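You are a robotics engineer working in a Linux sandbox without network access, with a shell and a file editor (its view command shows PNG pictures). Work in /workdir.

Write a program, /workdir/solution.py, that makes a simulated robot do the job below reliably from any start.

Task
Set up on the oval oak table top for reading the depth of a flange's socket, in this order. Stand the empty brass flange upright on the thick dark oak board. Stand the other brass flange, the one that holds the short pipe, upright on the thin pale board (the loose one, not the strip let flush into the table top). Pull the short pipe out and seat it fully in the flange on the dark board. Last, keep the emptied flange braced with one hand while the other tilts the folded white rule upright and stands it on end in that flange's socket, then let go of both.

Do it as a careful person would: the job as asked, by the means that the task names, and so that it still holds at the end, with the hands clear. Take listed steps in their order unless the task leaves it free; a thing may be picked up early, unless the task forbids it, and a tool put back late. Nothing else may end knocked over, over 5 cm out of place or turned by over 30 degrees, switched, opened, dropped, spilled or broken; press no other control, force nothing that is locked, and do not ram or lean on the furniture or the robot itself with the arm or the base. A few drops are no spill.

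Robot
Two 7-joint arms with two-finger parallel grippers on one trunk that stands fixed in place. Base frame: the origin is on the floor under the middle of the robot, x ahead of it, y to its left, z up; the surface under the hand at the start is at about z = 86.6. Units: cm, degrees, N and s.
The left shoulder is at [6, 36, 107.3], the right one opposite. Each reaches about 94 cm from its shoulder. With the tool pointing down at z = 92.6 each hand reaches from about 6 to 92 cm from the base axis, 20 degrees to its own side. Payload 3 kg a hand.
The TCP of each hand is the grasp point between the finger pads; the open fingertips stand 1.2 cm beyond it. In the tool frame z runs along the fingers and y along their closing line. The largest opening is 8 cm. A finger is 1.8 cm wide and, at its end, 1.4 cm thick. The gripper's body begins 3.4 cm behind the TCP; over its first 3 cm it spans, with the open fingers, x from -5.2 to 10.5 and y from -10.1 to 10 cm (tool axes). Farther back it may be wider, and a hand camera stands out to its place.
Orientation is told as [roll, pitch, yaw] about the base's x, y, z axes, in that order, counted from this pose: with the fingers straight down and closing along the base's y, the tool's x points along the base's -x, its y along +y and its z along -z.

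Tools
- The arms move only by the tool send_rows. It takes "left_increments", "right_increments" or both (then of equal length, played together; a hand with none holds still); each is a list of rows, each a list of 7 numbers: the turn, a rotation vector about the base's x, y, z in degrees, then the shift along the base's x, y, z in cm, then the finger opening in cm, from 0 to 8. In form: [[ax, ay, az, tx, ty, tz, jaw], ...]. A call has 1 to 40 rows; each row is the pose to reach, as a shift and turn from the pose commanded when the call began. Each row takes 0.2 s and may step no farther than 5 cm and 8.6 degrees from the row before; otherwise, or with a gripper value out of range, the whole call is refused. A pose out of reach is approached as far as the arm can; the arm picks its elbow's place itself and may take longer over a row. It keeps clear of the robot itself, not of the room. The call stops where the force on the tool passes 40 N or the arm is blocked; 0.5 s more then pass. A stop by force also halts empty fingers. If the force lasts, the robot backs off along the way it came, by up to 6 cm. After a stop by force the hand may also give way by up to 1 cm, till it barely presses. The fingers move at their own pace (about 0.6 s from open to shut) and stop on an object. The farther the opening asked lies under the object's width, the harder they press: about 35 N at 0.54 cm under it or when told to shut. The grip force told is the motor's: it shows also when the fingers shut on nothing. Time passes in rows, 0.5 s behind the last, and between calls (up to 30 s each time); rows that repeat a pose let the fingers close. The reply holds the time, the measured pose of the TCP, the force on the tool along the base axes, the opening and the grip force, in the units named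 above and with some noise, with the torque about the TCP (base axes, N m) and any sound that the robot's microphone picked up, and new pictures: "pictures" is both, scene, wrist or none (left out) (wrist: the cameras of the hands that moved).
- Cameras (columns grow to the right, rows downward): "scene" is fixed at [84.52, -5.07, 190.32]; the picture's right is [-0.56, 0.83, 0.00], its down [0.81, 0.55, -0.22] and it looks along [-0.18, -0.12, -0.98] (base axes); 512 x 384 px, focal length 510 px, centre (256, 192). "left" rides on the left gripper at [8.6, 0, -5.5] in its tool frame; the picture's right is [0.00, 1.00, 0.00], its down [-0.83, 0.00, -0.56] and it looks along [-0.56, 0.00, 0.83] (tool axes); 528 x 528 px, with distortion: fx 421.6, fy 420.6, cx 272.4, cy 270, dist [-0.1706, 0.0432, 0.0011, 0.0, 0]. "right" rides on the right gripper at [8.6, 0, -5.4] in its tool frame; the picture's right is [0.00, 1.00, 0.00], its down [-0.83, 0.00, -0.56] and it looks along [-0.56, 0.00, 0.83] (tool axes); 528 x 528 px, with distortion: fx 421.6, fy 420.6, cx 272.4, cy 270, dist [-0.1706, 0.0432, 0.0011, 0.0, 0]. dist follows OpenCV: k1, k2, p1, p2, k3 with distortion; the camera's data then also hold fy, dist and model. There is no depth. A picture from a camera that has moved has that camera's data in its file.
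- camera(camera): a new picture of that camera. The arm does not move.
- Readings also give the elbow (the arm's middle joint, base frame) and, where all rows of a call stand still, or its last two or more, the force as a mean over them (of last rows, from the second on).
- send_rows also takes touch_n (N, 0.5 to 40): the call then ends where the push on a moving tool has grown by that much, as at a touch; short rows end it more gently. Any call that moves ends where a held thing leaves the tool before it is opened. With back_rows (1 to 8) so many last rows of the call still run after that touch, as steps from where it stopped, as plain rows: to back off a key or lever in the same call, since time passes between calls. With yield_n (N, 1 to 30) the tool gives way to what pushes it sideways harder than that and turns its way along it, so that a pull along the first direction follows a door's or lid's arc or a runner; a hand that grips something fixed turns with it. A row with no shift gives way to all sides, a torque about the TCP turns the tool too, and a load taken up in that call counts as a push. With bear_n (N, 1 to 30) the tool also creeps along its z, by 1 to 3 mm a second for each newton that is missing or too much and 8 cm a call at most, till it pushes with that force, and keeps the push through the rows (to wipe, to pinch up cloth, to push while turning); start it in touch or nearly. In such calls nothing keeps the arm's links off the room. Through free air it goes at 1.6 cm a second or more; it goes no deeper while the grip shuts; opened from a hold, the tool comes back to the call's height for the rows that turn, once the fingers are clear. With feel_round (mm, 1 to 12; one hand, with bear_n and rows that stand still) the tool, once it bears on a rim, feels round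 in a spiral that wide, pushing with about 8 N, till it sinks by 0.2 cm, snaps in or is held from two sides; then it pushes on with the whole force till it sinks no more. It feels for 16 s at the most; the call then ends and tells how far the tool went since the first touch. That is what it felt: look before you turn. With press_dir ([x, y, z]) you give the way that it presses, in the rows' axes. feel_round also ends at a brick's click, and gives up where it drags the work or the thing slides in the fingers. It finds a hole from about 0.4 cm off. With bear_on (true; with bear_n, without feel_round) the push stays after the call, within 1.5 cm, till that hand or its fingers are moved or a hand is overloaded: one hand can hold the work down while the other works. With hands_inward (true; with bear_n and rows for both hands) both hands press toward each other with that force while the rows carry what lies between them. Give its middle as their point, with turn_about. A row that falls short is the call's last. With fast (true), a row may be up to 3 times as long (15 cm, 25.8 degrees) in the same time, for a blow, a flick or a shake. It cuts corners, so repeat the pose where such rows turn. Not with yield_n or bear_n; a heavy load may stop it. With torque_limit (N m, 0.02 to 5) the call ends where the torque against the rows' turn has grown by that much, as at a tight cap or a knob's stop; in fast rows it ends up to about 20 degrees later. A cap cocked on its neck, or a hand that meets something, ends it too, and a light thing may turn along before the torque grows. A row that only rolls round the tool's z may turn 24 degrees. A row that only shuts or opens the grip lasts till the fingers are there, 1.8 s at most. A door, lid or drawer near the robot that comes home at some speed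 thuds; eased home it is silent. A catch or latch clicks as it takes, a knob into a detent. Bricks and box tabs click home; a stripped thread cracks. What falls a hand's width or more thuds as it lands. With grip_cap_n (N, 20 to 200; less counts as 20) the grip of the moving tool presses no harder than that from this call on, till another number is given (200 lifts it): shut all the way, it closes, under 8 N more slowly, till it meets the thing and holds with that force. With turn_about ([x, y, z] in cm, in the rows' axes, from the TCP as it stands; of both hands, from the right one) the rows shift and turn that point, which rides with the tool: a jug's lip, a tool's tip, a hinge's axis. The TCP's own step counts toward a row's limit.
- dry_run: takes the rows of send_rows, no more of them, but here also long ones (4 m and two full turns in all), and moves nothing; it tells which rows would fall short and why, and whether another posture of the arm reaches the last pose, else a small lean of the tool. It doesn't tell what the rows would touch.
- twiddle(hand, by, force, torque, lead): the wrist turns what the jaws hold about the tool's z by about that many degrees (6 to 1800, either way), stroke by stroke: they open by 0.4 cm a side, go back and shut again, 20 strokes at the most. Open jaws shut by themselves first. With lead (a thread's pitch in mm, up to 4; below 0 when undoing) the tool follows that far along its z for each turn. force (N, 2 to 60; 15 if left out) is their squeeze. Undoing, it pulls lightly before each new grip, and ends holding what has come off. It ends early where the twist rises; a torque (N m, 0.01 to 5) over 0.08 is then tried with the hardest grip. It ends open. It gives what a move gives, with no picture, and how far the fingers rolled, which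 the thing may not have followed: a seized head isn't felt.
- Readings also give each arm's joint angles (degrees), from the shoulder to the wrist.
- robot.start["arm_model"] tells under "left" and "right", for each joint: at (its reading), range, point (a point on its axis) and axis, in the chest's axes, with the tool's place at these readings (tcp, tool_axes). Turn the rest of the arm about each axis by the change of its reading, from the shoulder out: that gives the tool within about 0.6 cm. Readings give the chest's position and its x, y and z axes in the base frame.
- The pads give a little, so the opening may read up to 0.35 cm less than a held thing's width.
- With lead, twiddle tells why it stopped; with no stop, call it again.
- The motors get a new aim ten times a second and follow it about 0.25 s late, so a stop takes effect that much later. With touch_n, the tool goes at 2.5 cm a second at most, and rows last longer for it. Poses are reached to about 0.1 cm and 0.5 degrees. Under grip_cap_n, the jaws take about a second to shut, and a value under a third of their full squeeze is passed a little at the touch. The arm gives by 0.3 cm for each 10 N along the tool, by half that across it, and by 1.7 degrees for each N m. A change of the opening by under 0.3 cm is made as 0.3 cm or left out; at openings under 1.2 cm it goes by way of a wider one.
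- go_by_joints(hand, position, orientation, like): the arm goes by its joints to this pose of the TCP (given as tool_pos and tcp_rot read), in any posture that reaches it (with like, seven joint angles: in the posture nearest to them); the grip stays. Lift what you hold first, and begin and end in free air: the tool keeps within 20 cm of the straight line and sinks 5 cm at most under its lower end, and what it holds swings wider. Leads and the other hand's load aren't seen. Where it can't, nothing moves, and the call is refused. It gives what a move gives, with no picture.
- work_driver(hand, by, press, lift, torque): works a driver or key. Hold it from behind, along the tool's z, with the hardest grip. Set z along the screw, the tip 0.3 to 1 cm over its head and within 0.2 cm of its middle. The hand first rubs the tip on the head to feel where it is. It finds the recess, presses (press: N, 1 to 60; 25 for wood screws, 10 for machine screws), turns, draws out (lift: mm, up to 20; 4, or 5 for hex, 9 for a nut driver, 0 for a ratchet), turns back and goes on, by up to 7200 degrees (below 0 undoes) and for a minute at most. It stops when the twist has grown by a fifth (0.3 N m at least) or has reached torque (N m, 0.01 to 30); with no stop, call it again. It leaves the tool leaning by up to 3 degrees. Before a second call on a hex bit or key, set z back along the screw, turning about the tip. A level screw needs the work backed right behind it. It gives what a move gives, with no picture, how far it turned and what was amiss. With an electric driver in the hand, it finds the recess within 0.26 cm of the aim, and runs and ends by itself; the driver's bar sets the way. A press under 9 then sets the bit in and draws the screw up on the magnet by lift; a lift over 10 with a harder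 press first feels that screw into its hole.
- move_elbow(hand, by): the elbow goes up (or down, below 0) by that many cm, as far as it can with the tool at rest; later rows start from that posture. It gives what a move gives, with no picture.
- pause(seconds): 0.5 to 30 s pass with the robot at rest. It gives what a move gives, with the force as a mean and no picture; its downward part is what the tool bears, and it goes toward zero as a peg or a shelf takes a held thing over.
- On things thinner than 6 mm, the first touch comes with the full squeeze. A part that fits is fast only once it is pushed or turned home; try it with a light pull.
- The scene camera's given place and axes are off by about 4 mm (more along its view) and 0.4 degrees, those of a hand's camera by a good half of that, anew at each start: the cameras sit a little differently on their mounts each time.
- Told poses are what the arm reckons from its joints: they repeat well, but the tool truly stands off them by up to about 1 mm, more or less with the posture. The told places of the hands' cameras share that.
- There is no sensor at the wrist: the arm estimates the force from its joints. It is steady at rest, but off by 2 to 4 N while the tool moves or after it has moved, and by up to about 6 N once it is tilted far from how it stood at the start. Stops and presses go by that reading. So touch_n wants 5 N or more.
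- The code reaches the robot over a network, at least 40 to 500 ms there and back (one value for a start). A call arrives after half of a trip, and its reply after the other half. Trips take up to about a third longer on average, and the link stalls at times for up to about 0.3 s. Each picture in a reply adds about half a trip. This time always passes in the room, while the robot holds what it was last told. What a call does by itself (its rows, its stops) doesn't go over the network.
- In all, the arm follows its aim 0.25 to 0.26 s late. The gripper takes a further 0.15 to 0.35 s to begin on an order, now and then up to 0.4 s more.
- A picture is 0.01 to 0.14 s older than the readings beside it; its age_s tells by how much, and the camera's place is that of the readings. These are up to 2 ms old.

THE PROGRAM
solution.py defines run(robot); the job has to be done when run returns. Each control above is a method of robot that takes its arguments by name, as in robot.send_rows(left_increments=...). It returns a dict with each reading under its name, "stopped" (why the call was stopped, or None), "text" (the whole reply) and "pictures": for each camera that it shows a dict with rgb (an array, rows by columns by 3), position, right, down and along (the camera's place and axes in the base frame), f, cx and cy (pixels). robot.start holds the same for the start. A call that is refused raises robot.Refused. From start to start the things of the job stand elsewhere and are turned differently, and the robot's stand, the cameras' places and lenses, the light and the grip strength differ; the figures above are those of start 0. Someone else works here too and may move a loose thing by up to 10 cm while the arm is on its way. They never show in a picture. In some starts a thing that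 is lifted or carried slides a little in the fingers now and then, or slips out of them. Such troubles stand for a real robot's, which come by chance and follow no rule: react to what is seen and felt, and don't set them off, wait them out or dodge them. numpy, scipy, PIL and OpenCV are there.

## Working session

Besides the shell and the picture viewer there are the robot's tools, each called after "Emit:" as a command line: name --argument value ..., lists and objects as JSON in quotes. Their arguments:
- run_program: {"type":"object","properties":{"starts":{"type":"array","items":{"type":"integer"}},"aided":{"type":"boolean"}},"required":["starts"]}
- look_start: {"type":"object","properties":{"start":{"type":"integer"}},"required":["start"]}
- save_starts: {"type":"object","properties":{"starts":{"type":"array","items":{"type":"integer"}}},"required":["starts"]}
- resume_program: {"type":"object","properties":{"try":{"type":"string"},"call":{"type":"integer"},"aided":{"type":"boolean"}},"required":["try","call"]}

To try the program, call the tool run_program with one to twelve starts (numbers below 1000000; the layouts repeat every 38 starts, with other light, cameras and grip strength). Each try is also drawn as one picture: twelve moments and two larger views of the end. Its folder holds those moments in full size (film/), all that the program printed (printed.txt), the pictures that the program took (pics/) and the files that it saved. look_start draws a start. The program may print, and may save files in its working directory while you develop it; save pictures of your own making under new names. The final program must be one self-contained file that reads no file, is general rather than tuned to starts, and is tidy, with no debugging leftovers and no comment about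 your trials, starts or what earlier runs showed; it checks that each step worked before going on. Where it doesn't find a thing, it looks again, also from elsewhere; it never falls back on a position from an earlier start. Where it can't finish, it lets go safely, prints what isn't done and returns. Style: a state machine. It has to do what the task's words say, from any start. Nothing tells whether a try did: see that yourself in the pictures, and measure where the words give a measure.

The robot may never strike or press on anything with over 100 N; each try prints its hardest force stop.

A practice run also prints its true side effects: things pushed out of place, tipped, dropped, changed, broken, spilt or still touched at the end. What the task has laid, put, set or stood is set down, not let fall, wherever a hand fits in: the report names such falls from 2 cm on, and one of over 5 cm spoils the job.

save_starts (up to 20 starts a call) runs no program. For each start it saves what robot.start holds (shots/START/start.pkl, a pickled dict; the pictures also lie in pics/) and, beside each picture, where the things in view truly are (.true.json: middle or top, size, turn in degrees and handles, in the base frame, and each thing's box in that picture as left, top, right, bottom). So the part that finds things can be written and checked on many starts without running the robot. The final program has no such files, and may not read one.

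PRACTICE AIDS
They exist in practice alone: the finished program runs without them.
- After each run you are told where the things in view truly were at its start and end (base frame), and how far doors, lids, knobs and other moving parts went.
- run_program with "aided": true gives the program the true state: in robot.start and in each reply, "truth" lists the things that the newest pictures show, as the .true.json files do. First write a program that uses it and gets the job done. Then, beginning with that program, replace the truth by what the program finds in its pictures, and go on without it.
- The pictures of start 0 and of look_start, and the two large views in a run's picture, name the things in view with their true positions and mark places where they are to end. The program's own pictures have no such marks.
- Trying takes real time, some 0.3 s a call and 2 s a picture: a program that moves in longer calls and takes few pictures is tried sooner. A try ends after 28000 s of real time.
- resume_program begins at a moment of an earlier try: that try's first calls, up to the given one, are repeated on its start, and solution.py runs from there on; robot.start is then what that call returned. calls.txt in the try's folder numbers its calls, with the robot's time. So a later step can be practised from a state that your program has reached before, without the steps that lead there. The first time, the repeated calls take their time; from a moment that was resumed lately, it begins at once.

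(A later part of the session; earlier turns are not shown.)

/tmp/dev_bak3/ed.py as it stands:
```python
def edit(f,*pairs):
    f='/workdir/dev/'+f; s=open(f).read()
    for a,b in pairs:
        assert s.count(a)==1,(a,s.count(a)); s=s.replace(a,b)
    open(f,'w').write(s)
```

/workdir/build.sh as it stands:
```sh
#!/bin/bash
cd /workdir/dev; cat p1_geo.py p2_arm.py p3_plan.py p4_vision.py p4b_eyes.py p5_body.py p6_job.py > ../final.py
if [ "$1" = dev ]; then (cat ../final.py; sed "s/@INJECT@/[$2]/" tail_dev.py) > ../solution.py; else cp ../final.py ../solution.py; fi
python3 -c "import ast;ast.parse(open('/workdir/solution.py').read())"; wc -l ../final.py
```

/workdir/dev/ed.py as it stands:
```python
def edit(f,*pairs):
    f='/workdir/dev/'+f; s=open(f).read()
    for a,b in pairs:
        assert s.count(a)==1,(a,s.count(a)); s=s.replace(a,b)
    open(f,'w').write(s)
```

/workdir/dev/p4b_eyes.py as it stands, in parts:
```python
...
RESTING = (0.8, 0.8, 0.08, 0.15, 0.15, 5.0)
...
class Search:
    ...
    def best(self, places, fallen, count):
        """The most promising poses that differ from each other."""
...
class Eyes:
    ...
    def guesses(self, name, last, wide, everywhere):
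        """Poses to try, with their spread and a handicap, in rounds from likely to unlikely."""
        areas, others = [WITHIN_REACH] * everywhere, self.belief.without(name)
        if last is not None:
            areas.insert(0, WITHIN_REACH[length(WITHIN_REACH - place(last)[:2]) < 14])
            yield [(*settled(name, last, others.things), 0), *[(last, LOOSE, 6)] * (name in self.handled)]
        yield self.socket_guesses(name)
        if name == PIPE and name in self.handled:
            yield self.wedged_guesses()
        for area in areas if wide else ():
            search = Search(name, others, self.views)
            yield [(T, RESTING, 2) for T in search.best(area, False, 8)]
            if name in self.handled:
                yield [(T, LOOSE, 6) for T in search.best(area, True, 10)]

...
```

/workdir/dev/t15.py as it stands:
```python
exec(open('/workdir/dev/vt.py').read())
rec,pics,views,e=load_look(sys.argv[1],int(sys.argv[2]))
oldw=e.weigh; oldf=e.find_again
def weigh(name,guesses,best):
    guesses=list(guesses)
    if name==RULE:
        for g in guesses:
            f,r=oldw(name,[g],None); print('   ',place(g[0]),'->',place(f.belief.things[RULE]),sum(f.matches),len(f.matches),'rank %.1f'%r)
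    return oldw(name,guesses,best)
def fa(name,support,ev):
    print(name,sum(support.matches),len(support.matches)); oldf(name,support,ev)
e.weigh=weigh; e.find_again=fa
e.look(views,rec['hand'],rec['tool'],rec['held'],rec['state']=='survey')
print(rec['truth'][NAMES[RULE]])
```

View /workdir/view/look.png

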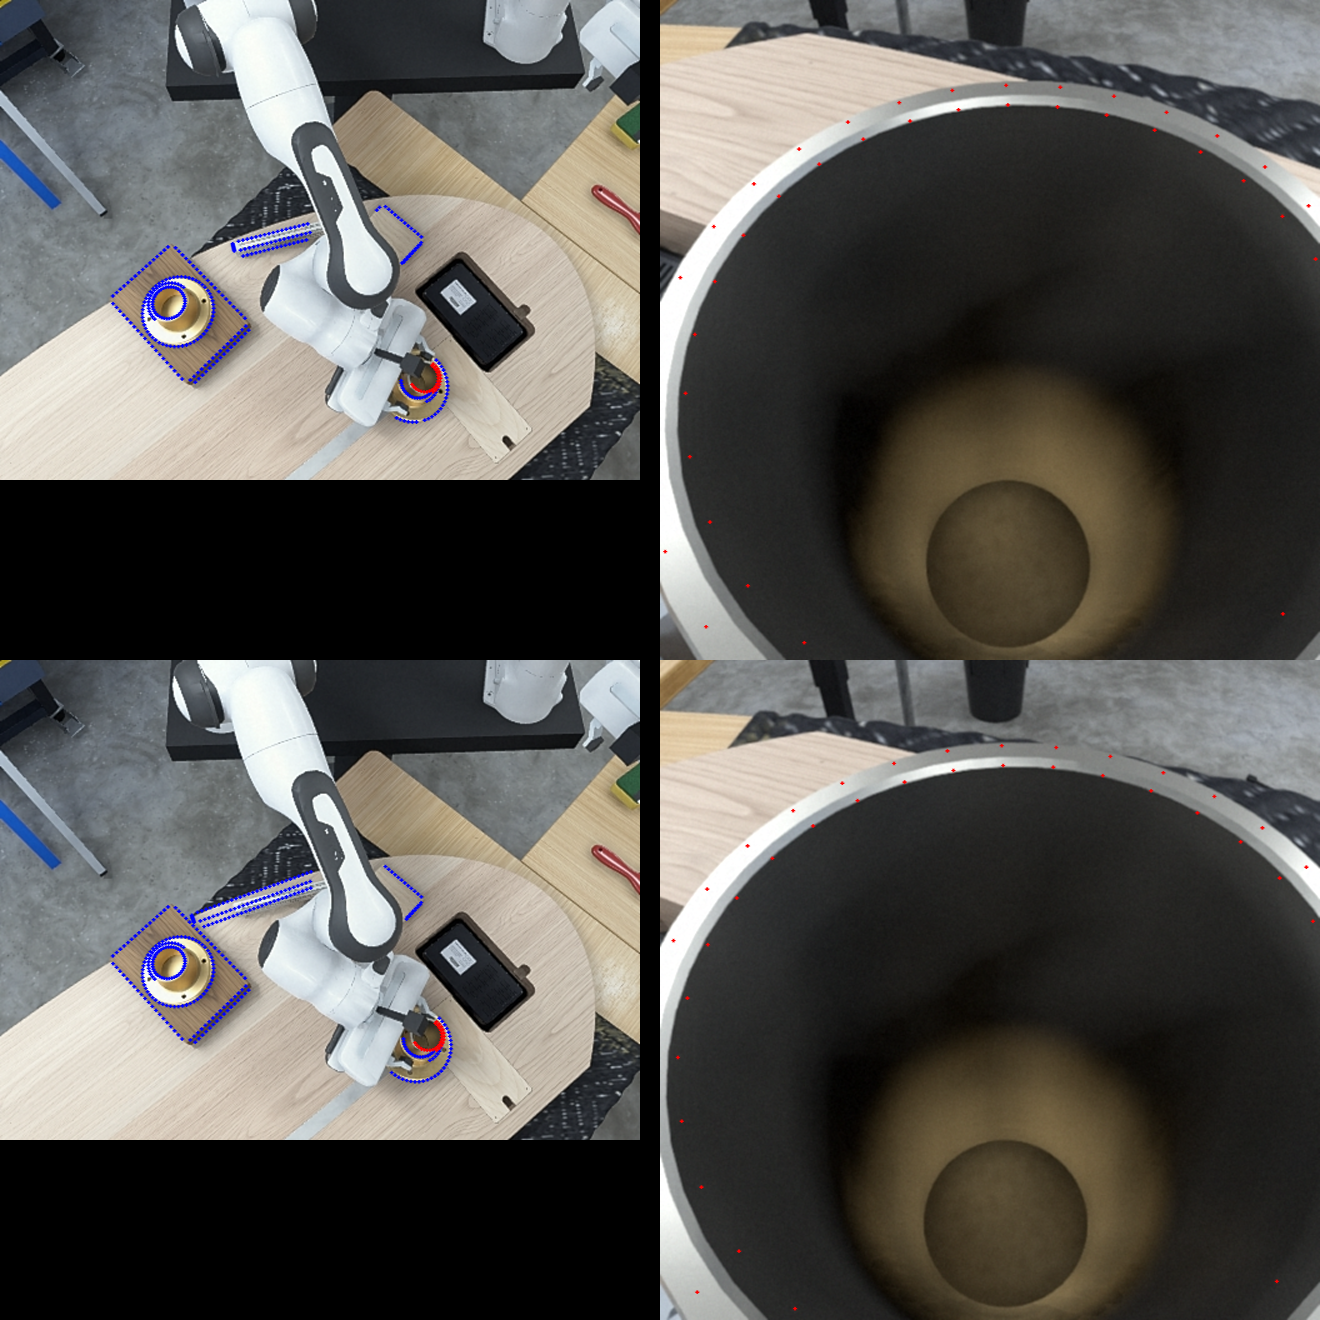

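```bash
cd /workdir; export OMP_NUM_THREADS=1 OPENBLAS_NUM_THREADS=1; cat dev/rp.py; cat dev/vt.py; ls runs | wc -l
```

```text
"""replay the looks of runs with the current vision"""
exec(open('/workdir/dev/vt.py').read())
import glob,os
for k,v in os.environ.items():
    if k.startswith('V_'): globals()[k[2:]]=eval(v)
TOT=dict(err=[],close=[],rel=[],bad=0,again=0)
def tool_of(v):
    # the tool's pose from its camera's
    C=pose(np.array([[0,1,0],[-.829,0,-.559],[-.559,0,.829]]).T,[8.6,0,-5.45]); return v.told@inverse(C)
def replay(run,verbose,upto=99):
    e=Eyes(); prev=None; n=len(glob.glob(f'/workdir/runs/{run}/look*.pkl')); agains=[]; bad=[]; rel=[]
    old=e.find_again; oldg=e.guesses
    def again(name,*a,**kw): agains.append((k,name[:6])); old(name,*a,**kw)
    def guesses(name,last,*a):
        if k==0 and name!=PIPE: return [[(rec['after'][name],RESTING,0)]]
        return oldg(name,last,*a)
    e.find_again=again; e.guesses=guesses; washeld=set()
    for k in range(min(n,upto)):
        rec,pics,views,e0=load_look(run,k); held={}; cams=[v.camera for v in views]
        hand=rec.get('hand') or ('right' if 'right' in cams else 'left'); tool=rec['tool'] if rec['tool'] is not None else tool_of(views[cams.index(hand)])
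        if rec['held'] and not washeld:
            for name in rec['held']: e.belief.things[name]=likest(name,e.belief.things[name],e0.belief.things[name])
            e.took_hold(list(rec['held']),ptool); load={nm:inverse(ptool)@e.belief.things[nm] for nm in rec['held']}
        if rec['held']: held={nm:tool@T for nm,T in load.items()}
        elif washeld or e0.unsettled-e.unsettled:
            e.left_hand({nm:e0.belief.things[nm]@inverse(prev[nm])@likest(nm,e.belief.things[nm],prev[nm]) for nm in washeld|(e0.unsettled-e.unsettled) if nm in e0.belief.things and nm in prev})
        washeld=set(held)
        e.look(views,hand,tool,held,rec['state']=='survey'); prev=rec['after']; s=''; err={}; ptool=tool
        load={nm:inverse(tool)@e.belief.things[nm] for nm in held}
        f=fit_outlines(list(e.belief.things),e.belief,[views[cams.index(hand)]]); TOT['close']+=list(f.matches)
        for nm,T in e.belief.things.items():
            g=f.of(nm); s+=' | %s %d/%d'%(nm.split()[nm in(PIPE,RULE)][:5],sum(g.matches),len(g.matches))
            if NAMES[nm] in rec['truth']:
                d=place(T)-rec['truth'][NAMES[nm]]['centre']-[0,0,0.04]; err[nm]=d; s+=' e%.2f'%length(d)
                if nm==rec['name']: TOT['err'].append(min(length(d),1))
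                if length(d)>0.7: bad.append((k,nm[:6],round(float(length(d)),1)))
        if PIPE in held and SPARE in err and PIPE in err and rec['state'] in('set_down',): rel.append((err[PIPE]-err[SPARE]).round(2).tolist()); TOT['rel'].append(err[PIPE]-err[SPARE])
        if verbose: print(k,rec['state'],s,place(e.belief.mounts['right']))
    TOT['bad']+=len(bad); TOT['again']+=len([a for a in agains if a[0]])
    if '-q' not in sys.argv:
        print(run,'mount',place(e.belief.mounts['right']),'again',' '.join('%d:%s'%a for a in agains if a[0])); print('  bad',bad[:12]); print('  pipe-flange',rel[:3],flush=True)
for pat in sys.argv[1:]:
    if pat[0]!='-':
        for d in sorted(glob.glob('/workdir/runs/'+pat)): replay(os.path.basename(d),'-v' in sys.argv)
print({k:v for k,v in os.environ.items() if k.startswith('V_')},'err %.3f  support %.3f rel rms %s bad %d again %d'%(np.mean(TOT['err']),np.mean(TOT['close']),np.sqrt(np.mean(np.square(TOT['rel']),0)).round(3),TOT['bad'],TOT['again']))
import sys,time,pickle
sys.path.insert(0,'/workdir')
for f in ('p1_geo','p2_arm','p3_plan','p4_vision','p4b_eyes'): exec(open(f'/workdir/dev/{f}.py').read())
import truth as TR
from montage import montage
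np.set_printoptions(precision=2,suppress=True,linewidth=200)
NAMES={SPARE:'spare flange',HOLDER:'pipe flange',PIPE:'short pipe',DARK:'dark oak sample',PALE:'thin test board',RULE:'folding rule'}
def world_of(T):
    W={}
    for n,tn in NAMES.items():
        if tn not in T: continue
        t=T[tn]; c=np.array(t['centre'],float)
        if n==RULE:
            if t['foot_top_z'][1]-t['foot_top_z'][0]>20: R=np.eye(3)
            else: R=turn(Z,float(t['yaw']))@turn(Y,90.)@turn(Z,90.*(t['tilt']>45))
        elif n in STACKS: R=np.eye(3); c[2]=t['foot_top_z'][0]+HALF[n][2]
        else: R=turn(Z,t['yaw']+90.*(n==DARK))
        W[n]=pose(R,c)
    return W
def balls_of(arms,r):
    b=[arms[s].balls(np.array(r[s+'_joint angles'],float),r[s+'_width']) for s in('left','right')]
    return tuple(np.concatenate(x) for x in zip(*b))
def draw(view,rgb,W,scale=2):
    im=cv2.resize(cv2.cvtColor(rgb,cv2.COLOR_RGB2BGR),None,fx=scale,fy=scale,interpolation=cv2.INTER_CUBIC)
    for n,T in W.items():
        p,a,sh=OUTLINES[n].seen_from(view.eye,T,0); rays=p-view.eye
        sh&=view.free_range(unit(rays),W.items(),0.22)>length(rays)-0.4
        px,ins=view.project(p)
        for q in px[sh&ins]: cv2.circle(im,tuple(np.round(((q+.5)*scale-.5)*16).astype(int).tolist()),20,(255,0,0) if n!=PIPE else (0,0,255),-1,cv2.LINE_AA,4)
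    return im
def fresh():
    sp=np.concatenate([LOOSE]*6+[MOUNTING[c] for c in CAMERAS])
    return Belief({}, {c:np.eye(4) for c in CAMERAS}, np.diag(sp**2))
def rect(view,rgb,name,T,W,step=0.02,reach=25):
    """profiles per stretch as colour strips"""
    points,across,shown=OUTLINES[name].seen_from(view.eye,T,0); rays=points-view.eye
    shown&=view.free_range(unit(rays),W.items(),0.22)>length(rays)-0.4
    o=OUTLINES[name]; sg=np.sign(dot(across,(o.a+o.b)@axes(T).T))
    off=step*np.arange(-reach,reach+1)
    px,ins=view.project(points[:,:,None]+off[:,None]*(across*sg[...,None])[:,:,None]); shown&=ins.all(-1)
    im=cv2.remap(cv2.cvtColor(rgb,cv2.COLOR_RGB2BGR),px.reshape(-1,len(off),2).astype(np.float32),None,cv2.INTER_LINEAR)
    im[~shown.ravel()]=0
    im=cv2.resize(im,None,fx=3,fy=4,interpolation=cv2.INTER_NEAREST); im[::3,reach*3+1]=(255,0,0)
    return im
def load_look(run,k):
    import glob
    rec=pickle.load(open(f'/workdir/runs/{run}/look%02d.pkl'%k,'rb'))
    pics={c:dict(p,rgb=cv2.imdecode(p['rgb'],1)) for c,p in rec['pics'].items()}
    views=[View(c,p,rec['balls']) for c,p in pics.items()]
    th,mo,cov,ha,un=rec['before'][:5]
    e=Eyes(); e.belief=Belief(dict(th),dict(mo),cov.copy()); e.handled=set(ha); e.unsettled=set(un)
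    return rec,pics,views,e
def show_look(run,ks,out='/workdir/view/look.png',scale=1.25,which='after'):
    ims=[]
    for k in ks:
        rec,pics,views,e=load_look(run,k); row=[]
        for v in views:
            v.pose=v.told@rec.get('mounts',e.belief.mounts)[v.camera]
            im=draw(v,pics[v.camera]['rgb'],rec[which] if which=='after' else e.belief.things,scale)
            pad=np.zeros((int(528*scale),int(528*scale),3),np.uint8); pad[:im.shape[0],:im.shape[1]]=im; row.append(pad)
        ims.append(np.concatenate(row,1))
    w=max(i.shape[1] for i in ims)
    cv2.imwrite(out,np.concatenate([np.pad(i,((0,0),(0,w-i.shape[1]),(0,0))) for i in ims],0))
77
```

```bash
cd /workdir; export OMP_NUM_THREADS=1 OPENBLAS_NUM_THREADS=1
cp dev/p4b_eyes.py /tmp/p4b_before.py
(timeout 560 python3 dev/rp.py '024_*' > /tmp/rp_before.txt 2>&1 &) ; sleep 5
python3 - <<'E'
exec(open('/workdir/dev/ed.py').read())
edit('p4b_eyes.py',("""            yield [(T, RESTING, 2) for T in search.best(area, False, 8)]
""","""            doubt = 2 if everywhere or name in self.handled else 5
            yield [(T, RESTING, doubt) for T in search.best(area, False, 8)]
"""))
E
timeout 550 python3 dev/rp.py '024_*' > /tmp/rp_after.txt 2>&1; sleep 3; diff /tmp/rp_before.txt /tmp/rp_after.txt; tail -1 /tmp/rp_before.txt /tmp/rp_after.txt 2>/dev/null || (tail -n1 /tmp/rp_before.txt; tail -n1 /tmp/rp_after.txt)
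```

```text
{} err 0.168  support 0.899 rel rms [0.07 0.09 0.11] bad 0 again 67
{} err 0.168  support 0.899 rel rms [0.07 0.09 0.11] bad 0 again 67
```

```bash
cd /workdir; export OMP_NUM_THREADS=1 OPENBLAS_NUM_THREADS=1; python3 dev/t15.py 024_start308 12; cat /tmp/rp_after.txt | cut -c1-200 | head -40
```

```text
folded rule 6 14
    [ 60.48 -18.26  92.1 ] -> [ 60.4  -18.24  92.1 ] 9 14 rank 2.7
    [ 62.4  -26.8   95.76] -> [ 62.45 -26.5   95.76] 15 23 rank -0.3
    [ 62.4 -26.8  92.1] -> [ 62.36 -26.73  92.1 ] 10 22 rank -4.9
    [ 59.2 -21.2  92.1] -> [ 59.45 -20.86  92.1 ] 12 17 rank -0.7
    [ 61.6  -20.4   93.21] -> [ 61.52 -20.02  93.21] 5 15 rank -6.8
    [ 61.6 -23.6  92.1] -> [ 61.28 -23.49  92.1 ] 10 19 rank -3.6
    [ 60.  -22.   92.1] -> [ 59.69 -21.82  92.1 ] 13 17 rank 0.3
    [ 61.6 -25.2  92.1] -> [ 61.23 -25.64  92.1 ] 16 23 rank 0.7
    [ 63.2  -19.6   93.21] -> [ 63.13 -19.83  93.21] 7 14 rank -4.3
{'name': 'folding rule', 'centre': [60.7, -18.2, 92.1], 'size': [23.5, 1.7, 3.4], 'yaw': -77.0, 'tilt': 0, 'foot_top_z': [90.4, 93.8]}
024_start210 mount [ 0.08 -0.32 -0.33] again 5:empty  10:pipe f 10:short  16:short  25:folded
  bad []
  pipe-flange [[-0.08, 0.1, 0.14]]
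024_start216 mount [-0.16  0.08 -0.33] again 5:empty  10:pipe f 10:short  16:short  21:folded 25:folded
  bad []
  pipe-flange [[-0.04, 0.17, 0.11]]
024_start223 mount [-0.25 -0.08 -0.41] again 5:empty  9:pipe f 9:short  11:folded 12:pipe f 12:short  15:folded 17:pipe f 17:short  23:short  27:folded 36:folded
  bad []
  pipe-flange [[0.01, 0.04, 0.06]]
024_start233 mount [-0.08  0.17 -0.54] again 2:empty  8:empty  13:pipe f 13:short  19:short  28:folded
  bad []
  pipe-flange [[0.06, 0.03, 0.0]]
024_start247 mount [-0.01 -0.03 -0.16] again 5:empty  10:pipe f 10:short  16:short  25:folded
  bad []
  pipe-flange [[-0.08, -0.02, 0.11]]
024_start303 mount [ 0.26  0.05 -0.48] again 2:empty  8:empty  13:pipe f 13:short  19:short  28:folded
  bad []
  pipe-flange [[0.18, -0.02, -0.11]]
024_start306 mount [-0.21  0.04 -0.02] again 5:empty  10:pipe f 10:short  16:short  25:folded
  bad []
  pipe-flange [[0.02, 0.06, 0.08]]
024_start307 mount [-0.2  -0.08 -0.37] again 5:empty  10:pipe f 10:short  16:short  16:folded 26:folded
  bad []
  pipe-flange [[0.04, -0.09, 0.08]]
024_start308 mount [-0.14 -0.25 -0.06] again 2:folded 4:empty  9:empty  11:folded 12:folded 14:folded 17:pipe f 17:short  23:short  32:folded
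  bad []
  pipe-flange [[-0.02, 0.14, 0.1], [-0.08, 0.11, 0.17], [-0.02, 0.08, 0.2]]
024_start309 mount [ 0.03 -0.06  0.41] again 5:empty  10:pipe f 10:short  12:folded 16:short  25:folded
  bad []
  pipe-flange [[-0.05, 0.1, 0.05]]
{} err 0.168  support 0.899 rel rms [0.07 0.09 0.11] bad 0 again 67
```

```bash
cd /workdir; ./build.sh; grep -n -i -E "truth|open\(|pickle|debug|start[0-9]|trial|todo|import |print\(" solution.py; python3 -m pyflakes solution.py 2>&1 | head; awk 'length>115' solution.py | wc -l; sed -n 1,420p solution.py
```

```text
1897 ../final.py
6:import itertools
7:import math
8:from dataclasses import dataclass
10:import cv2
11:import numpy as np
1497:                print(f"{state}: {trouble}")
1890:            print(f"Not done: the {name} is not seen standing {'in' if base in FLANGES else 'on'} the {base}.")
1892:            print("All four steps are done.")
python3.13: No module named pyflakes
0
"""Set up two brass flanges, a short pipe and a folded rule for reading a socket's depth.

A state machine drives the job. Things are found by fitting their edges in the pictures,
and every move is planned on a model of the arms before it is sent. Units: cm, degrees, N.
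"""
import itertools
import math
from dataclasses import dataclass

import cv2
import numpy as np

# ---------------------------------------------------------------- the things of the job

SPARE, HOLDER, PIPE, RULE = "empty flange", "pipe flange", "short pipe", "folded rule"
DARK, PALE = "dark board", "pale board"
FLANGES, BOARDS = (SPARE, HOLDER), (DARK, PALE)

TABLE_Z = 90.4
PLATE_RADIUS, PLATE_HEIGHT = 5.95, 0.95
HUB_RADIUS, BORE_RADIUS, FLANGE_HEIGHT, SOCKET_DEPTH = 3.3, 2.55, 6.5, 5.62
PIPE_RADIUS, PIPE_BORE, PIPE_LENGTH = 2.4, 2.1, 11.7

# Half sizes. A thing's frame lies at its middle, with z up when it stands as the job wants it.
HALF = {
    SPARE: np.array([PLATE_RADIUS, PLATE_RADIUS, FLANGE_HEIGHT / 2]),
    HOLDER: np.array([PLATE_RADIUS, PLATE_RADIUS, FLANGE_HEIGHT / 2]),
    PIPE: np.array([PIPE_RADIUS, PIPE_RADIUS, PIPE_LENGTH / 2]),
    RULE: np.array([1.7, 0.85, 11.75]),
    DARK: np.array([10.0, 7.0, 1.9]),
    PALE: np.array([8.0, 5.0, 0.6]),
}

# Round things as stacked cylinders: (radius, foot, top).
FLANGE_STACK = [(PLATE_RADIUS, -FLANGE_HEIGHT / 2, PLATE_HEIGHT - FLANGE_HEIGHT / 2),
                (HUB_RADIUS, -FLANGE_HEIGHT / 2, FLANGE_HEIGHT / 2)]
STACKS = {SPARE: FLANGE_STACK, HOLDER: FLANGE_STACK,
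          PIPE: [(PIPE_RADIUS, -PIPE_LENGTH / 2, PIPE_LENGTH / 2)]}

# The steps in their order: what goes on or into what.
STEPS = [(SPARE, DARK), (HOLDER, PALE), (PIPE, SPARE), (RULE, HOLDER)]


# ---------------------------------------------------------------- geometry
# Poses are 4 x 4 matrices; all helpers also take stacks of them.

X, Y, Z = np.eye(3)
FINGERS_DOWN = np.diag([-1.0, 1.0, -1.0])


def dot(a, b):
    return np.einsum("...i,...i->...", a, b)


def length(v):
    return np.sqrt(dot(v, v))


def unit(v):
    return v / np.maximum(length(v), 1e-9)[..., None]


def rotation(vector):
    """Matrix of a rotation vector in degrees."""
    v = np.radians(np.asarray(vector, float))
    angle = length(v)[..., None, None]
    k = np.cross(np.eye(3), unit(v)[..., None, :])
    return np.eye(3) + np.sin(angle) * k + (1 - np.cos(angle)) * (k @ k)


def turn(axis, degrees):
    return rotation(np.asarray(degrees, float)[..., None] * axis)


def rotation_vector(R):
    v = np.stack([R[..., 2, 1] - R[..., 1, 2], R[..., 0, 2] - R[..., 2, 0],
                  R[..., 1, 0] - R[..., 0, 1]], -1)
    angle = np.arctan2(length(v), np.trace(R, axis1=-2, axis2=-1) - 1)
    return unit(v) * np.degrees(angle)[..., None]


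def pose(R=np.eye(3), p=np.zeros(3)):
    R, p = np.asarray(R, float), np.asarray(p, float)
    T = np.zeros(np.broadcast_shapes(R.shape[:-2], p.shape[:-1]) + (4, 4))
    T[..., :3, :3], T[..., :3, 3], T[..., 3, 3] = R, p, 1
    return T


def axes(T):
    return T[..., :3, :3]


def place(T):
    return T[..., :3, 3]


def inverse(T):
    R = axes(T).swapaxes(-1, -2)
    return pose(R, -np.einsum("...ij,...j->...i", R, place(T)))


def apply(T, points):
    return points @ axes(T).swapaxes(-1, -2) + place(T)[..., None, :]


def shifted(T, by):
    return pose(axes(T), place(T) + by)


def difference(A, B):
    """Rotation vector and shift that lead from pose A to pose B, in base axes."""
    return rotation_vector(axes(B) @ axes(A).swapaxes(-1, -2)), place(B) - place(A)


def tilt_of(T):
    return np.degrees(np.arccos(np.clip(T[..., 2, 2], -1, 1)))


def turn_between(a, b):
    """The shortest turn from one direction to another."""
    normal = np.cross(a, b)
    return turn(unit(normal + 1e-7 * X), np.degrees(np.arctan2(length(normal), dot(a, b))))


def upright(T):
    return turn_between(T[:3, 2], Z) @ axes(T)


def leg(A, B, step, angle_step, eased=False):
    """Poses from A (left out) to B on a straight way, along a new axis before the matrices."""
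    spin, shift = difference(A, B)
    steps = max(length(shift).max() / step, length(spin).max() / angle_step)
    count = max(1, math.ceil(steps * (1.3 if eased else 1)))
    u = np.arange(1, count + 1) / count
    if eased:
        u = u - 0.3 * np.sin(2 * np.pi * u) / (2 * np.pi)
    u = u[:, None]
    return pose(rotation(u * spin[..., None, :]) @ axes(A)[..., None, :, :],
                place(A)[..., None, :] + u * shift[..., None, :])


def legs(keys, step=3.0, angle_step=12.0):
    """A path through key poses, and for each of its poses the number of its leg."""
    parts = [leg(a, b, step, angle_step) for a, b in zip(keys, keys[1:])]
    numbers = np.concatenate([np.full(part.shape[-3], i) for i, part in enumerate(parts)])
    return np.concatenate(parts, -3), numbers


def tool_axes(heading, tilt, camera_up):
    """Fingers leaning by tilt from straight down toward heading, closing level."""
    return (turn(Z, heading) @ turn(Y, -np.asarray(tilt, float)) @ FINGERS_DOWN
            @ turn(Z, 180.0 * np.asarray(camera_up)))


def from_told(position, angles):
    roll, pitch, yaw = angles
    return pose(turn(Z, yaw) @ turn(Y, pitch) @ turn(X, roll) @ FINGERS_DOWN, position)


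def to_told(T):
    R = axes(T) @ FINGERS_DOWN
    angles = [math.atan2(R[2, 1], R[2, 2]), math.asin(np.clip(-R[2, 0], -1, 1)),
              math.atan2(R[1, 0], R[0, 0])]
    return place(T).tolist(), np.degrees(angles).tolist()


def ring(radius, z, count):
    a = np.arange(count) * 2 * np.pi / count
    return np.stack([radius * np.cos(a), radius * np.sin(a), np.full(count, z)], -1)


def grid(*values):
    return np.array(list(itertools.product(*values)), float)


def distance_to(name, T, points):
    """Signed distance from points to a thing that stands at T."""
    local = (points - place(T)) @ axes(T)
    if name not in STACKS:
        d = np.abs(local) - HALF[name]
        return length(np.maximum(d, 0)) + np.minimum(d.max(-1), 0)
    radial = np.hypot(local[..., 0], local[..., 1])
    best = np.inf
    for radius, foot, top in STACKS[name]:
        dr, dz = radial - radius, np.abs(local[..., 2] - (foot + top) / 2) - (top - foot) / 2
        d = np.hypot(np.maximum(dr, 0), np.maximum(dz, 0)) + np.minimum(np.maximum(dr, dz), 0)
        best = np.minimum(best, d)
    return best


def skin(name):
    """Points over a thing's surface, in its own frame."""
    half = HALF[name]
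    if name not in STACKS:
        return grid(*[np.linspace(-h, h, max(2, round(h * 0.8))) for h in half])
    points = [np.array([[0, 0, -half[2]], [0, 0, half[2]]])]
    for radius, foot, top in STACKS[name]:
        for z in np.linspace(foot, top, max(2, round((top - foot) / 3))):
            points.append(ring(radius, z, round(radius * 2.7)))
    return np.concatenate(points)


SKIN = {name: skin(name) for name in HALF}


def likest(name, T, like):
    """The same pose of a thing, with its frame as near to another as the thing's symmetry allows."""
    if name in STACKS:
        flip = -1 if name == PIPE and T[:3, 2] @ like[:3, 2] < 0 else 1
        return pose(turn_between(like[:3, 2], flip * T[:3, 2]) @ axes(like), place(T))
    frames = axes(T) * np.array([(1, 1, 1), (1, -1, -1), (-1, 1, -1), (-1, -1, 1)])[:, None]
    return pose(frames[np.argmax((frames * axes(like)).sum((1, 2)))], place(T))


def displacement(name, A, B):
    """How far any part of a thing moves between two poses."""
    return length(apply(likest(name, B, A), SKIN[name]) - apply(A, SKIN[name])).max()


def seat(name, base, base_pose):
    """Pose of a thing that stands on a board or on the floor of a flange's socket."""
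    level = HALF[base][2] - (SOCKET_DEPTH if base in STACKS else 0)
    return base_pose @ pose(p=(level + HALF[name][2]) * Z)


def foot_of(name, T):
    """Middle of a thing's lower end."""
    return place(T) - HALF[name][2] * T[:3, 2] * np.sign(T[2, 2])


def in_socket(name, T, flange_pose):
    """Whether a thing's lower end lies inside a flange's socket."""
    x, y, z = apply(inverse(flange_pose), foot_of(name, T)[None])[0]
    return math.hypot(x, y) < BORE_RADIUS and abs(z) < FLANGE_HEIGHT / 2 and abs(T[2, 2]) > 0.7


def stands_on(name, T, base, base_pose):
    """Whether a thing stands upright, well on a board or right down in a flange's socket."""
    foot = apply(inverse(seat(name, base, base_pose)), foot_of(name, T)[None])[0]
    x, y, z = np.abs(foot + HALF[name][2] * Z)
    if base in FLANGES:
        lean = min(tilt_of(T), 180 - tilt_of(T))
        return math.hypot(x, y) < 1.5 and z < (1.5 if name == RULE else 0.5) and lean < 8
    return x < HALF[base][0] - 4.5 and y < HALF[base][1] - 3.2 and z < 0.5 and tilt_of(T) < 3


# ---------------------------------------------------------------- model of an arm

# The right hand as balls (x, y, z, radius) in its tool frame; the left one is its mirror image.
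HAND_BALLS = np.array(
    [(0, y, z, 1.85) for y in np.linspace(-8.4, 8.4, 9) for z in (-5.25, -7.4, -9.5)]
    + [(x, y, -3.9, 0.5) for x in (-0.95, 0.95) for y in (-9, -1.5, 0, 1.5, 9)]
    + [(-4, y, z, 1.6) for y in (-0.6, 0.6) for z in (-5.6, -7)]
    + [(4.5, 0, -8.7, 0.9), (6.5, 0, -7.9, 0.9), (9.4, 0, -6.5, 2.05)]
    + [(-1.2, -6.5, -13, 2.5), (1.2, -6.5, -13, 2.5), (0, 7.5, -11.5, 1.6)]
    + [(0, 0, -13.6, 5.0), (0, 0, -17.5, 4.7), (0, 0, -21.5, 4.8), (0, 0, -25, 5.0)])
# A finger as balls (x, y beyond the pad's face, z, radius).
FINGER_BALLS = np.array([(-0.3, 0.7, 0.55, 0.75), (0.3, 0.7, 0.55, 0.75),
                         (0, 1.2, -1.2, 1.0), (0, 1.7, -2.8, 1.15)])
# The forearm as balls (back from the wrist, to the side of its bracket, radius).
FOREARM_BALLS = np.array([(0, -0.5, 5.5), (0, 4, 5.4), (0, 8, 5.4), (7, 9, 4.0), (13, 8, 3.8),
                          (19, 4.5, 5.5), (25, 0, 6.0), (31, 0, 6.2)])
FINGERS, BULK = slice(2 * len(FINGER_BALLS)), slice(2 * len(FINGER_BALLS), None)
LEVER = 20.0          # weighs a turn against a shift in the inverse kinematics
STRAIGHT_ELBOW = 30.0
ARM_LENGTH, WRIST_BACK, WRIST_ASIDE = 71.9, 20.7, 8.8


class Arm:
    """Kinematics and bulk of one arm, for whole stacks of postures at once."""

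    def __init__(self, side, start):
        model = start["arm_model"][side]
        chest = np.array(start["chest position"])
        self.side = side
        self.mirror = 1.0 if side == "right" else -1.0
        self.at = np.array(model["at"])
        self.low, self.high = np.array(model["range"]).T
        self.low[3] = STRAIGHT_ELBOW
        self.points = np.array(model["point"]) + chest
        self.axes = unit(np.array(model["axis"]))
        self.crosses = np.cross(np.eye(3), self.axes[:, None, :])
        u, _, v = np.linalg.svd(np.array(model["tool_axes"]).T)
        self.tool = pose(u @ v, np.array(model["tcp"]) + chest)
        self.shoulder = self.points[0]

    def chain(self, q):
        """Tool poses, and a point and the direction of each joint's axis."""
        angle = np.radians(q - self.at)[..., None, None]
        turns = (np.eye(3) + np.sin(angle) * self.crosses
                 + (1 - np.cos(angle)) * (self.crosses @ self.crosses))
        R, t = np.broadcast_to(np.eye(3), q.shape[:-1] + (3, 3)), 0.0
        points, directions = [], []
        for j in range(7):
            points.append(R @ self.points[j] + t)
            directions.append(R @ self.axes[j])
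            R = R @ turns[..., j, :, :]
            t = points[-1] - R @ self.points[j]
        return pose(R, t) @ self.tool, np.stack(points, -2), np.stack(directions, -2)

    def nudge(self, q, goal):
        """One least-motion step toward a tool pose, as the arm's own control makes it."""
        tool, points, directions = self.chain(q)
        spin, shift = difference(tool, goal)
        error = np.concatenate([shift, LEVER * np.radians(spin)], -1)
        J = np.concatenate([np.cross(directions, place(tool)[..., None, :] - points),
                            LEVER * directions], -1)
        step = J @ np.linalg.solve(J.swapaxes(-1, -2) @ J + np.eye(6), error[..., None])
        step = np.degrees(step[..., 0])
        step *= np.minimum(1, 25 / np.maximum(np.abs(step).max(-1, keepdims=True), 1e-9))
        return q + step, length(error)

    def solve(self, goals):
        """Different postures that reach the goals, and for each the index of its goal."""
        seeds = np.array([(-0.4 * swivel, 25, swivel, 85, roll, 40, 0)
                          for swivel in (-50, 0, 50) for roll in (-110, 0, 110)], float)
        index = np.repeat(np.arange(len(goals)), len(seeds))
        q = np.tile(seeds, (len(goals), 1))
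        q[:, 0] += self.mirror * self.heading_to(place(goals[index]))
        for _ in range(30):
            q, error = self.nudge(q, goals[index])
            q[:, :6] = np.clip(q[:, :6], self.low[:6] + 3, self.high[:6] - 3)
        q[:, 6] = (q[:, 6] - self.low[6]) % 360 + self.low[6]
        good = (error < 0.05) & np.isfinite(self.strain(q))
        q, index = q[good], index[good]
        _, first = np.unique(np.c_[index, np.round(q[:, [2, 4]] / 25)], axis=0, return_index=True)
        return q[first], index[first]

    def track(self, q, path):
        """Postures along tool paths, and the worst strain on each (infinite if it falls short)."""
        postures, worst = [], self.strain(q)
        for k in range(path.shape[-3]):
            before = q
            for _ in range(2):
                q, error = self.nudge(q, path[..., k, :, :])
            lost = (error > 1.2) | (np.abs(q - before).max(-1) > 28)
            worst = np.where(lost, np.inf, np.maximum(worst, self.strain(q)))
            postures.append(q)
        return np.stack(postures, -2), worst

    def strain(self, q):
        """Cost of a posture: high near a joint's limit or with the elbow swung far round."""
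        margin = np.minimum(q - self.low, self.high - q)
        cost = 6 * (np.clip(1 - margin / 22, 0, 1) ** 2).sum(-1) + 0.6 * (q[..., 2] / 60) ** 2
        return np.where(margin.min(-1) < 2, np.inf, cost)

    def stretch(self, tool):
        """A quick cost for tool poses near the end of the arm's reach; infinite beyond it."""
        d = self.shoulder - place(tool) + WRIST_BACK * tool[..., :3, 2]
        along = np.einsum("...i,...i->...", d, tool[..., :3, 2])
        across = np.sqrt(np.maximum(length(d) ** 2 - along ** 2, 0)) - WRIST_ASIDE
        spare = ARM_LENGTH - np.hypot(along, across)
        return np.where(spare < 0.05, np.inf, 3 * np.clip(1 - spare / 2.5, 0, 1) ** 2)

    def heading_to(self, point):
        d = point - self.shoulder
        return np.degrees(np.arctan2(d[..., 1], d[..., 0]))

    def hand_balls(self, jaw):
        """Fingers first, then the rest of the hand, in the tool frame."""
        finger = FINGER_BALLS + [0, jaw / 2, 0, 0]
        return np.concatenate([finger, finger * [1, -1, 1, 1], HAND_BALLS * [1, self.mirror, 1, 1]])

    def balls(self, q, jaw):
        """Centres and radii of the balls that fill the whole arm."""
        tool, points, directions = self.chain(q)
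        hand = self.hand_balls(jaw)
        upper, elbow, wrist = points[..., 2:3, :], points[..., 3:4, :], points[..., 4:5, :]
        back, aside, radii = FOREARM_BALLS.T
        forearm = wrist + self.mirror * (aside[:, None] * directions[..., 5:6, :]
                                         - back[:, None] * directions[..., 4:5, :])
        hinge = 4.5 * directions[..., 3:4, :]
        rest = [elbow + hinge, elbow - hinge, upper, (2 * upper + self.shoulder) / 3,
                (upper + 2 * self.shoulder) / 3]
        return (np.concatenate([apply(tool, hand[:, :3]), forearm] + rest, -2),
                np.concatenate([hand[:, 3], radii, np.full(len(rest), 7.0)]))


# ---------------------------------------------------------------- planning

BACK_OFF = 11.0       # the hand comes and goes along its fingers, over this distance
PERCH_Z = 116.0       # height from which the arm changes its posture
HEADROOM = 2.6        # a carried thing passes this far over others, in case it slides
TIGHTEST = 0.45       # least gap between the robot and a thing that it does not grasp
ARM_GAP = 1.5         # least gap between the two arms
BLOCK = 8000          # points that are checked at a time
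UPSIDE_DOWN = pose(turn(Y, 180.0))


class Trouble(Exception):
    """A step did not go as planned."""


class Room:
    """What a moving arm has to keep clear of: the table, the things and the other arm.

    The other arm may be elsewhere at first, and come to its place during a carry.
    """

    def __init__(self, things, other_arm, other_at_first=None):
        self.things = list(things)
        self.other_arm, self.other_at_first = other_arm, other_at_first or other_arm

    def without(self, *names):
        things = [thing for thing in self.things if thing[0] not in names]
        return Room(things, self.other_arm, self.other_at_first)

    def at_first(self):
        return Room(self.things, self.other_at_first)

    def gap_along(self, early, centres, radii=0.0, arm_gap=ARM_GAP):
        """Smallest gap on each path, which passes so many poses before the other arm comes."""
        return np.minimum(self.at_first().gap(centres[:, :early], radii, arm_gap).min(-1),
                          self.gap(centres[:, early - 1:], radii, arm_gap).min(-1))

    def gap(self, centres, radii=0.0, arm_gap=ARM_GAP):
        """Smallest gap of each set of balls; gaps over a few centimetres are not exact."""
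        points = centres.reshape(-1, 3)
        radii = np.broadcast_to(radii, centres.shape[:-1]).ravel()
        gaps = [self.gaps(points[i:i + BLOCK], radii[i:i + BLOCK], arm_gap)
```

Emit:
run_program --starts '[1000]'

```text
start 1000: the program ran to its end; ended at 259 s after 101 calls; force stops 0; side effects: none; picture: runs/025_start1000/film.png
truly, at the start (base frame, cm): spare flange middle [72.8, -19.1, 93.6], turned -135.0 degrees; dark oak sample middle [82.8, -37.2, 92.3], turned 19.0 degrees; pipe flange middle [84.0, -3.5, 93.6], turned -105.0 degrees; thin test board middle [60.8, -8.5, 91.0], turned -45.0 degrees; short pipe middle [84.0, -3.5, 97.1], turned -125.0 degrees; spare flange socket top [72.8, -19.1, 91.2], turned -147.0 degrees; folding rule middle [57.1, -21.8, 92.1], turned -35.0 degrees; flange socket top [84.0, -3.5, 91.3], turned -135.0 degrees; wireless charger middle [71.7, 8.4, 88.5], turned -143.0 degrees; foam mounting pad middle [71.6, 8.5, 87.2], turned -143.0 degrees; plywood cover plate middle [86.3, 6.4, 90.1], turned -143.0 degrees; paint brush middle [55.5, 43.5, 86.8], turned 45.0 degrees
truly, at the end (base frame, cm): spare flange middle [82.9, -37.4, 97.4], turned -135.0 degrees; dark oak sample middle [82.8, -37.2, 92.3], turned 19.0 degrees; pipe flange middle [60.9, -8.5, 94.8], turned -105.0 degrees; thin test board middle [60.8, -8.5, 91.0], turned -45.0 degrees; short pipe middle [82.9, -37.4, 100.9], turned -124.0 degrees; spare flange socket top [82.9, -37.4, 95.0], turned -147.0 degrees; folding rule middle [60.9, -8.5, 104.2], turned -149.0 degrees; flange socket top [60.9, -8.5, 92.5], turned -134.0 degrees; wireless charger middle [71.7, 8.4, 88.5], turned -143.0 degrees; foam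 mounting pad middle [71.6, 8.5, 87.2], turned -143.0 degrees
All four steps are done.
```

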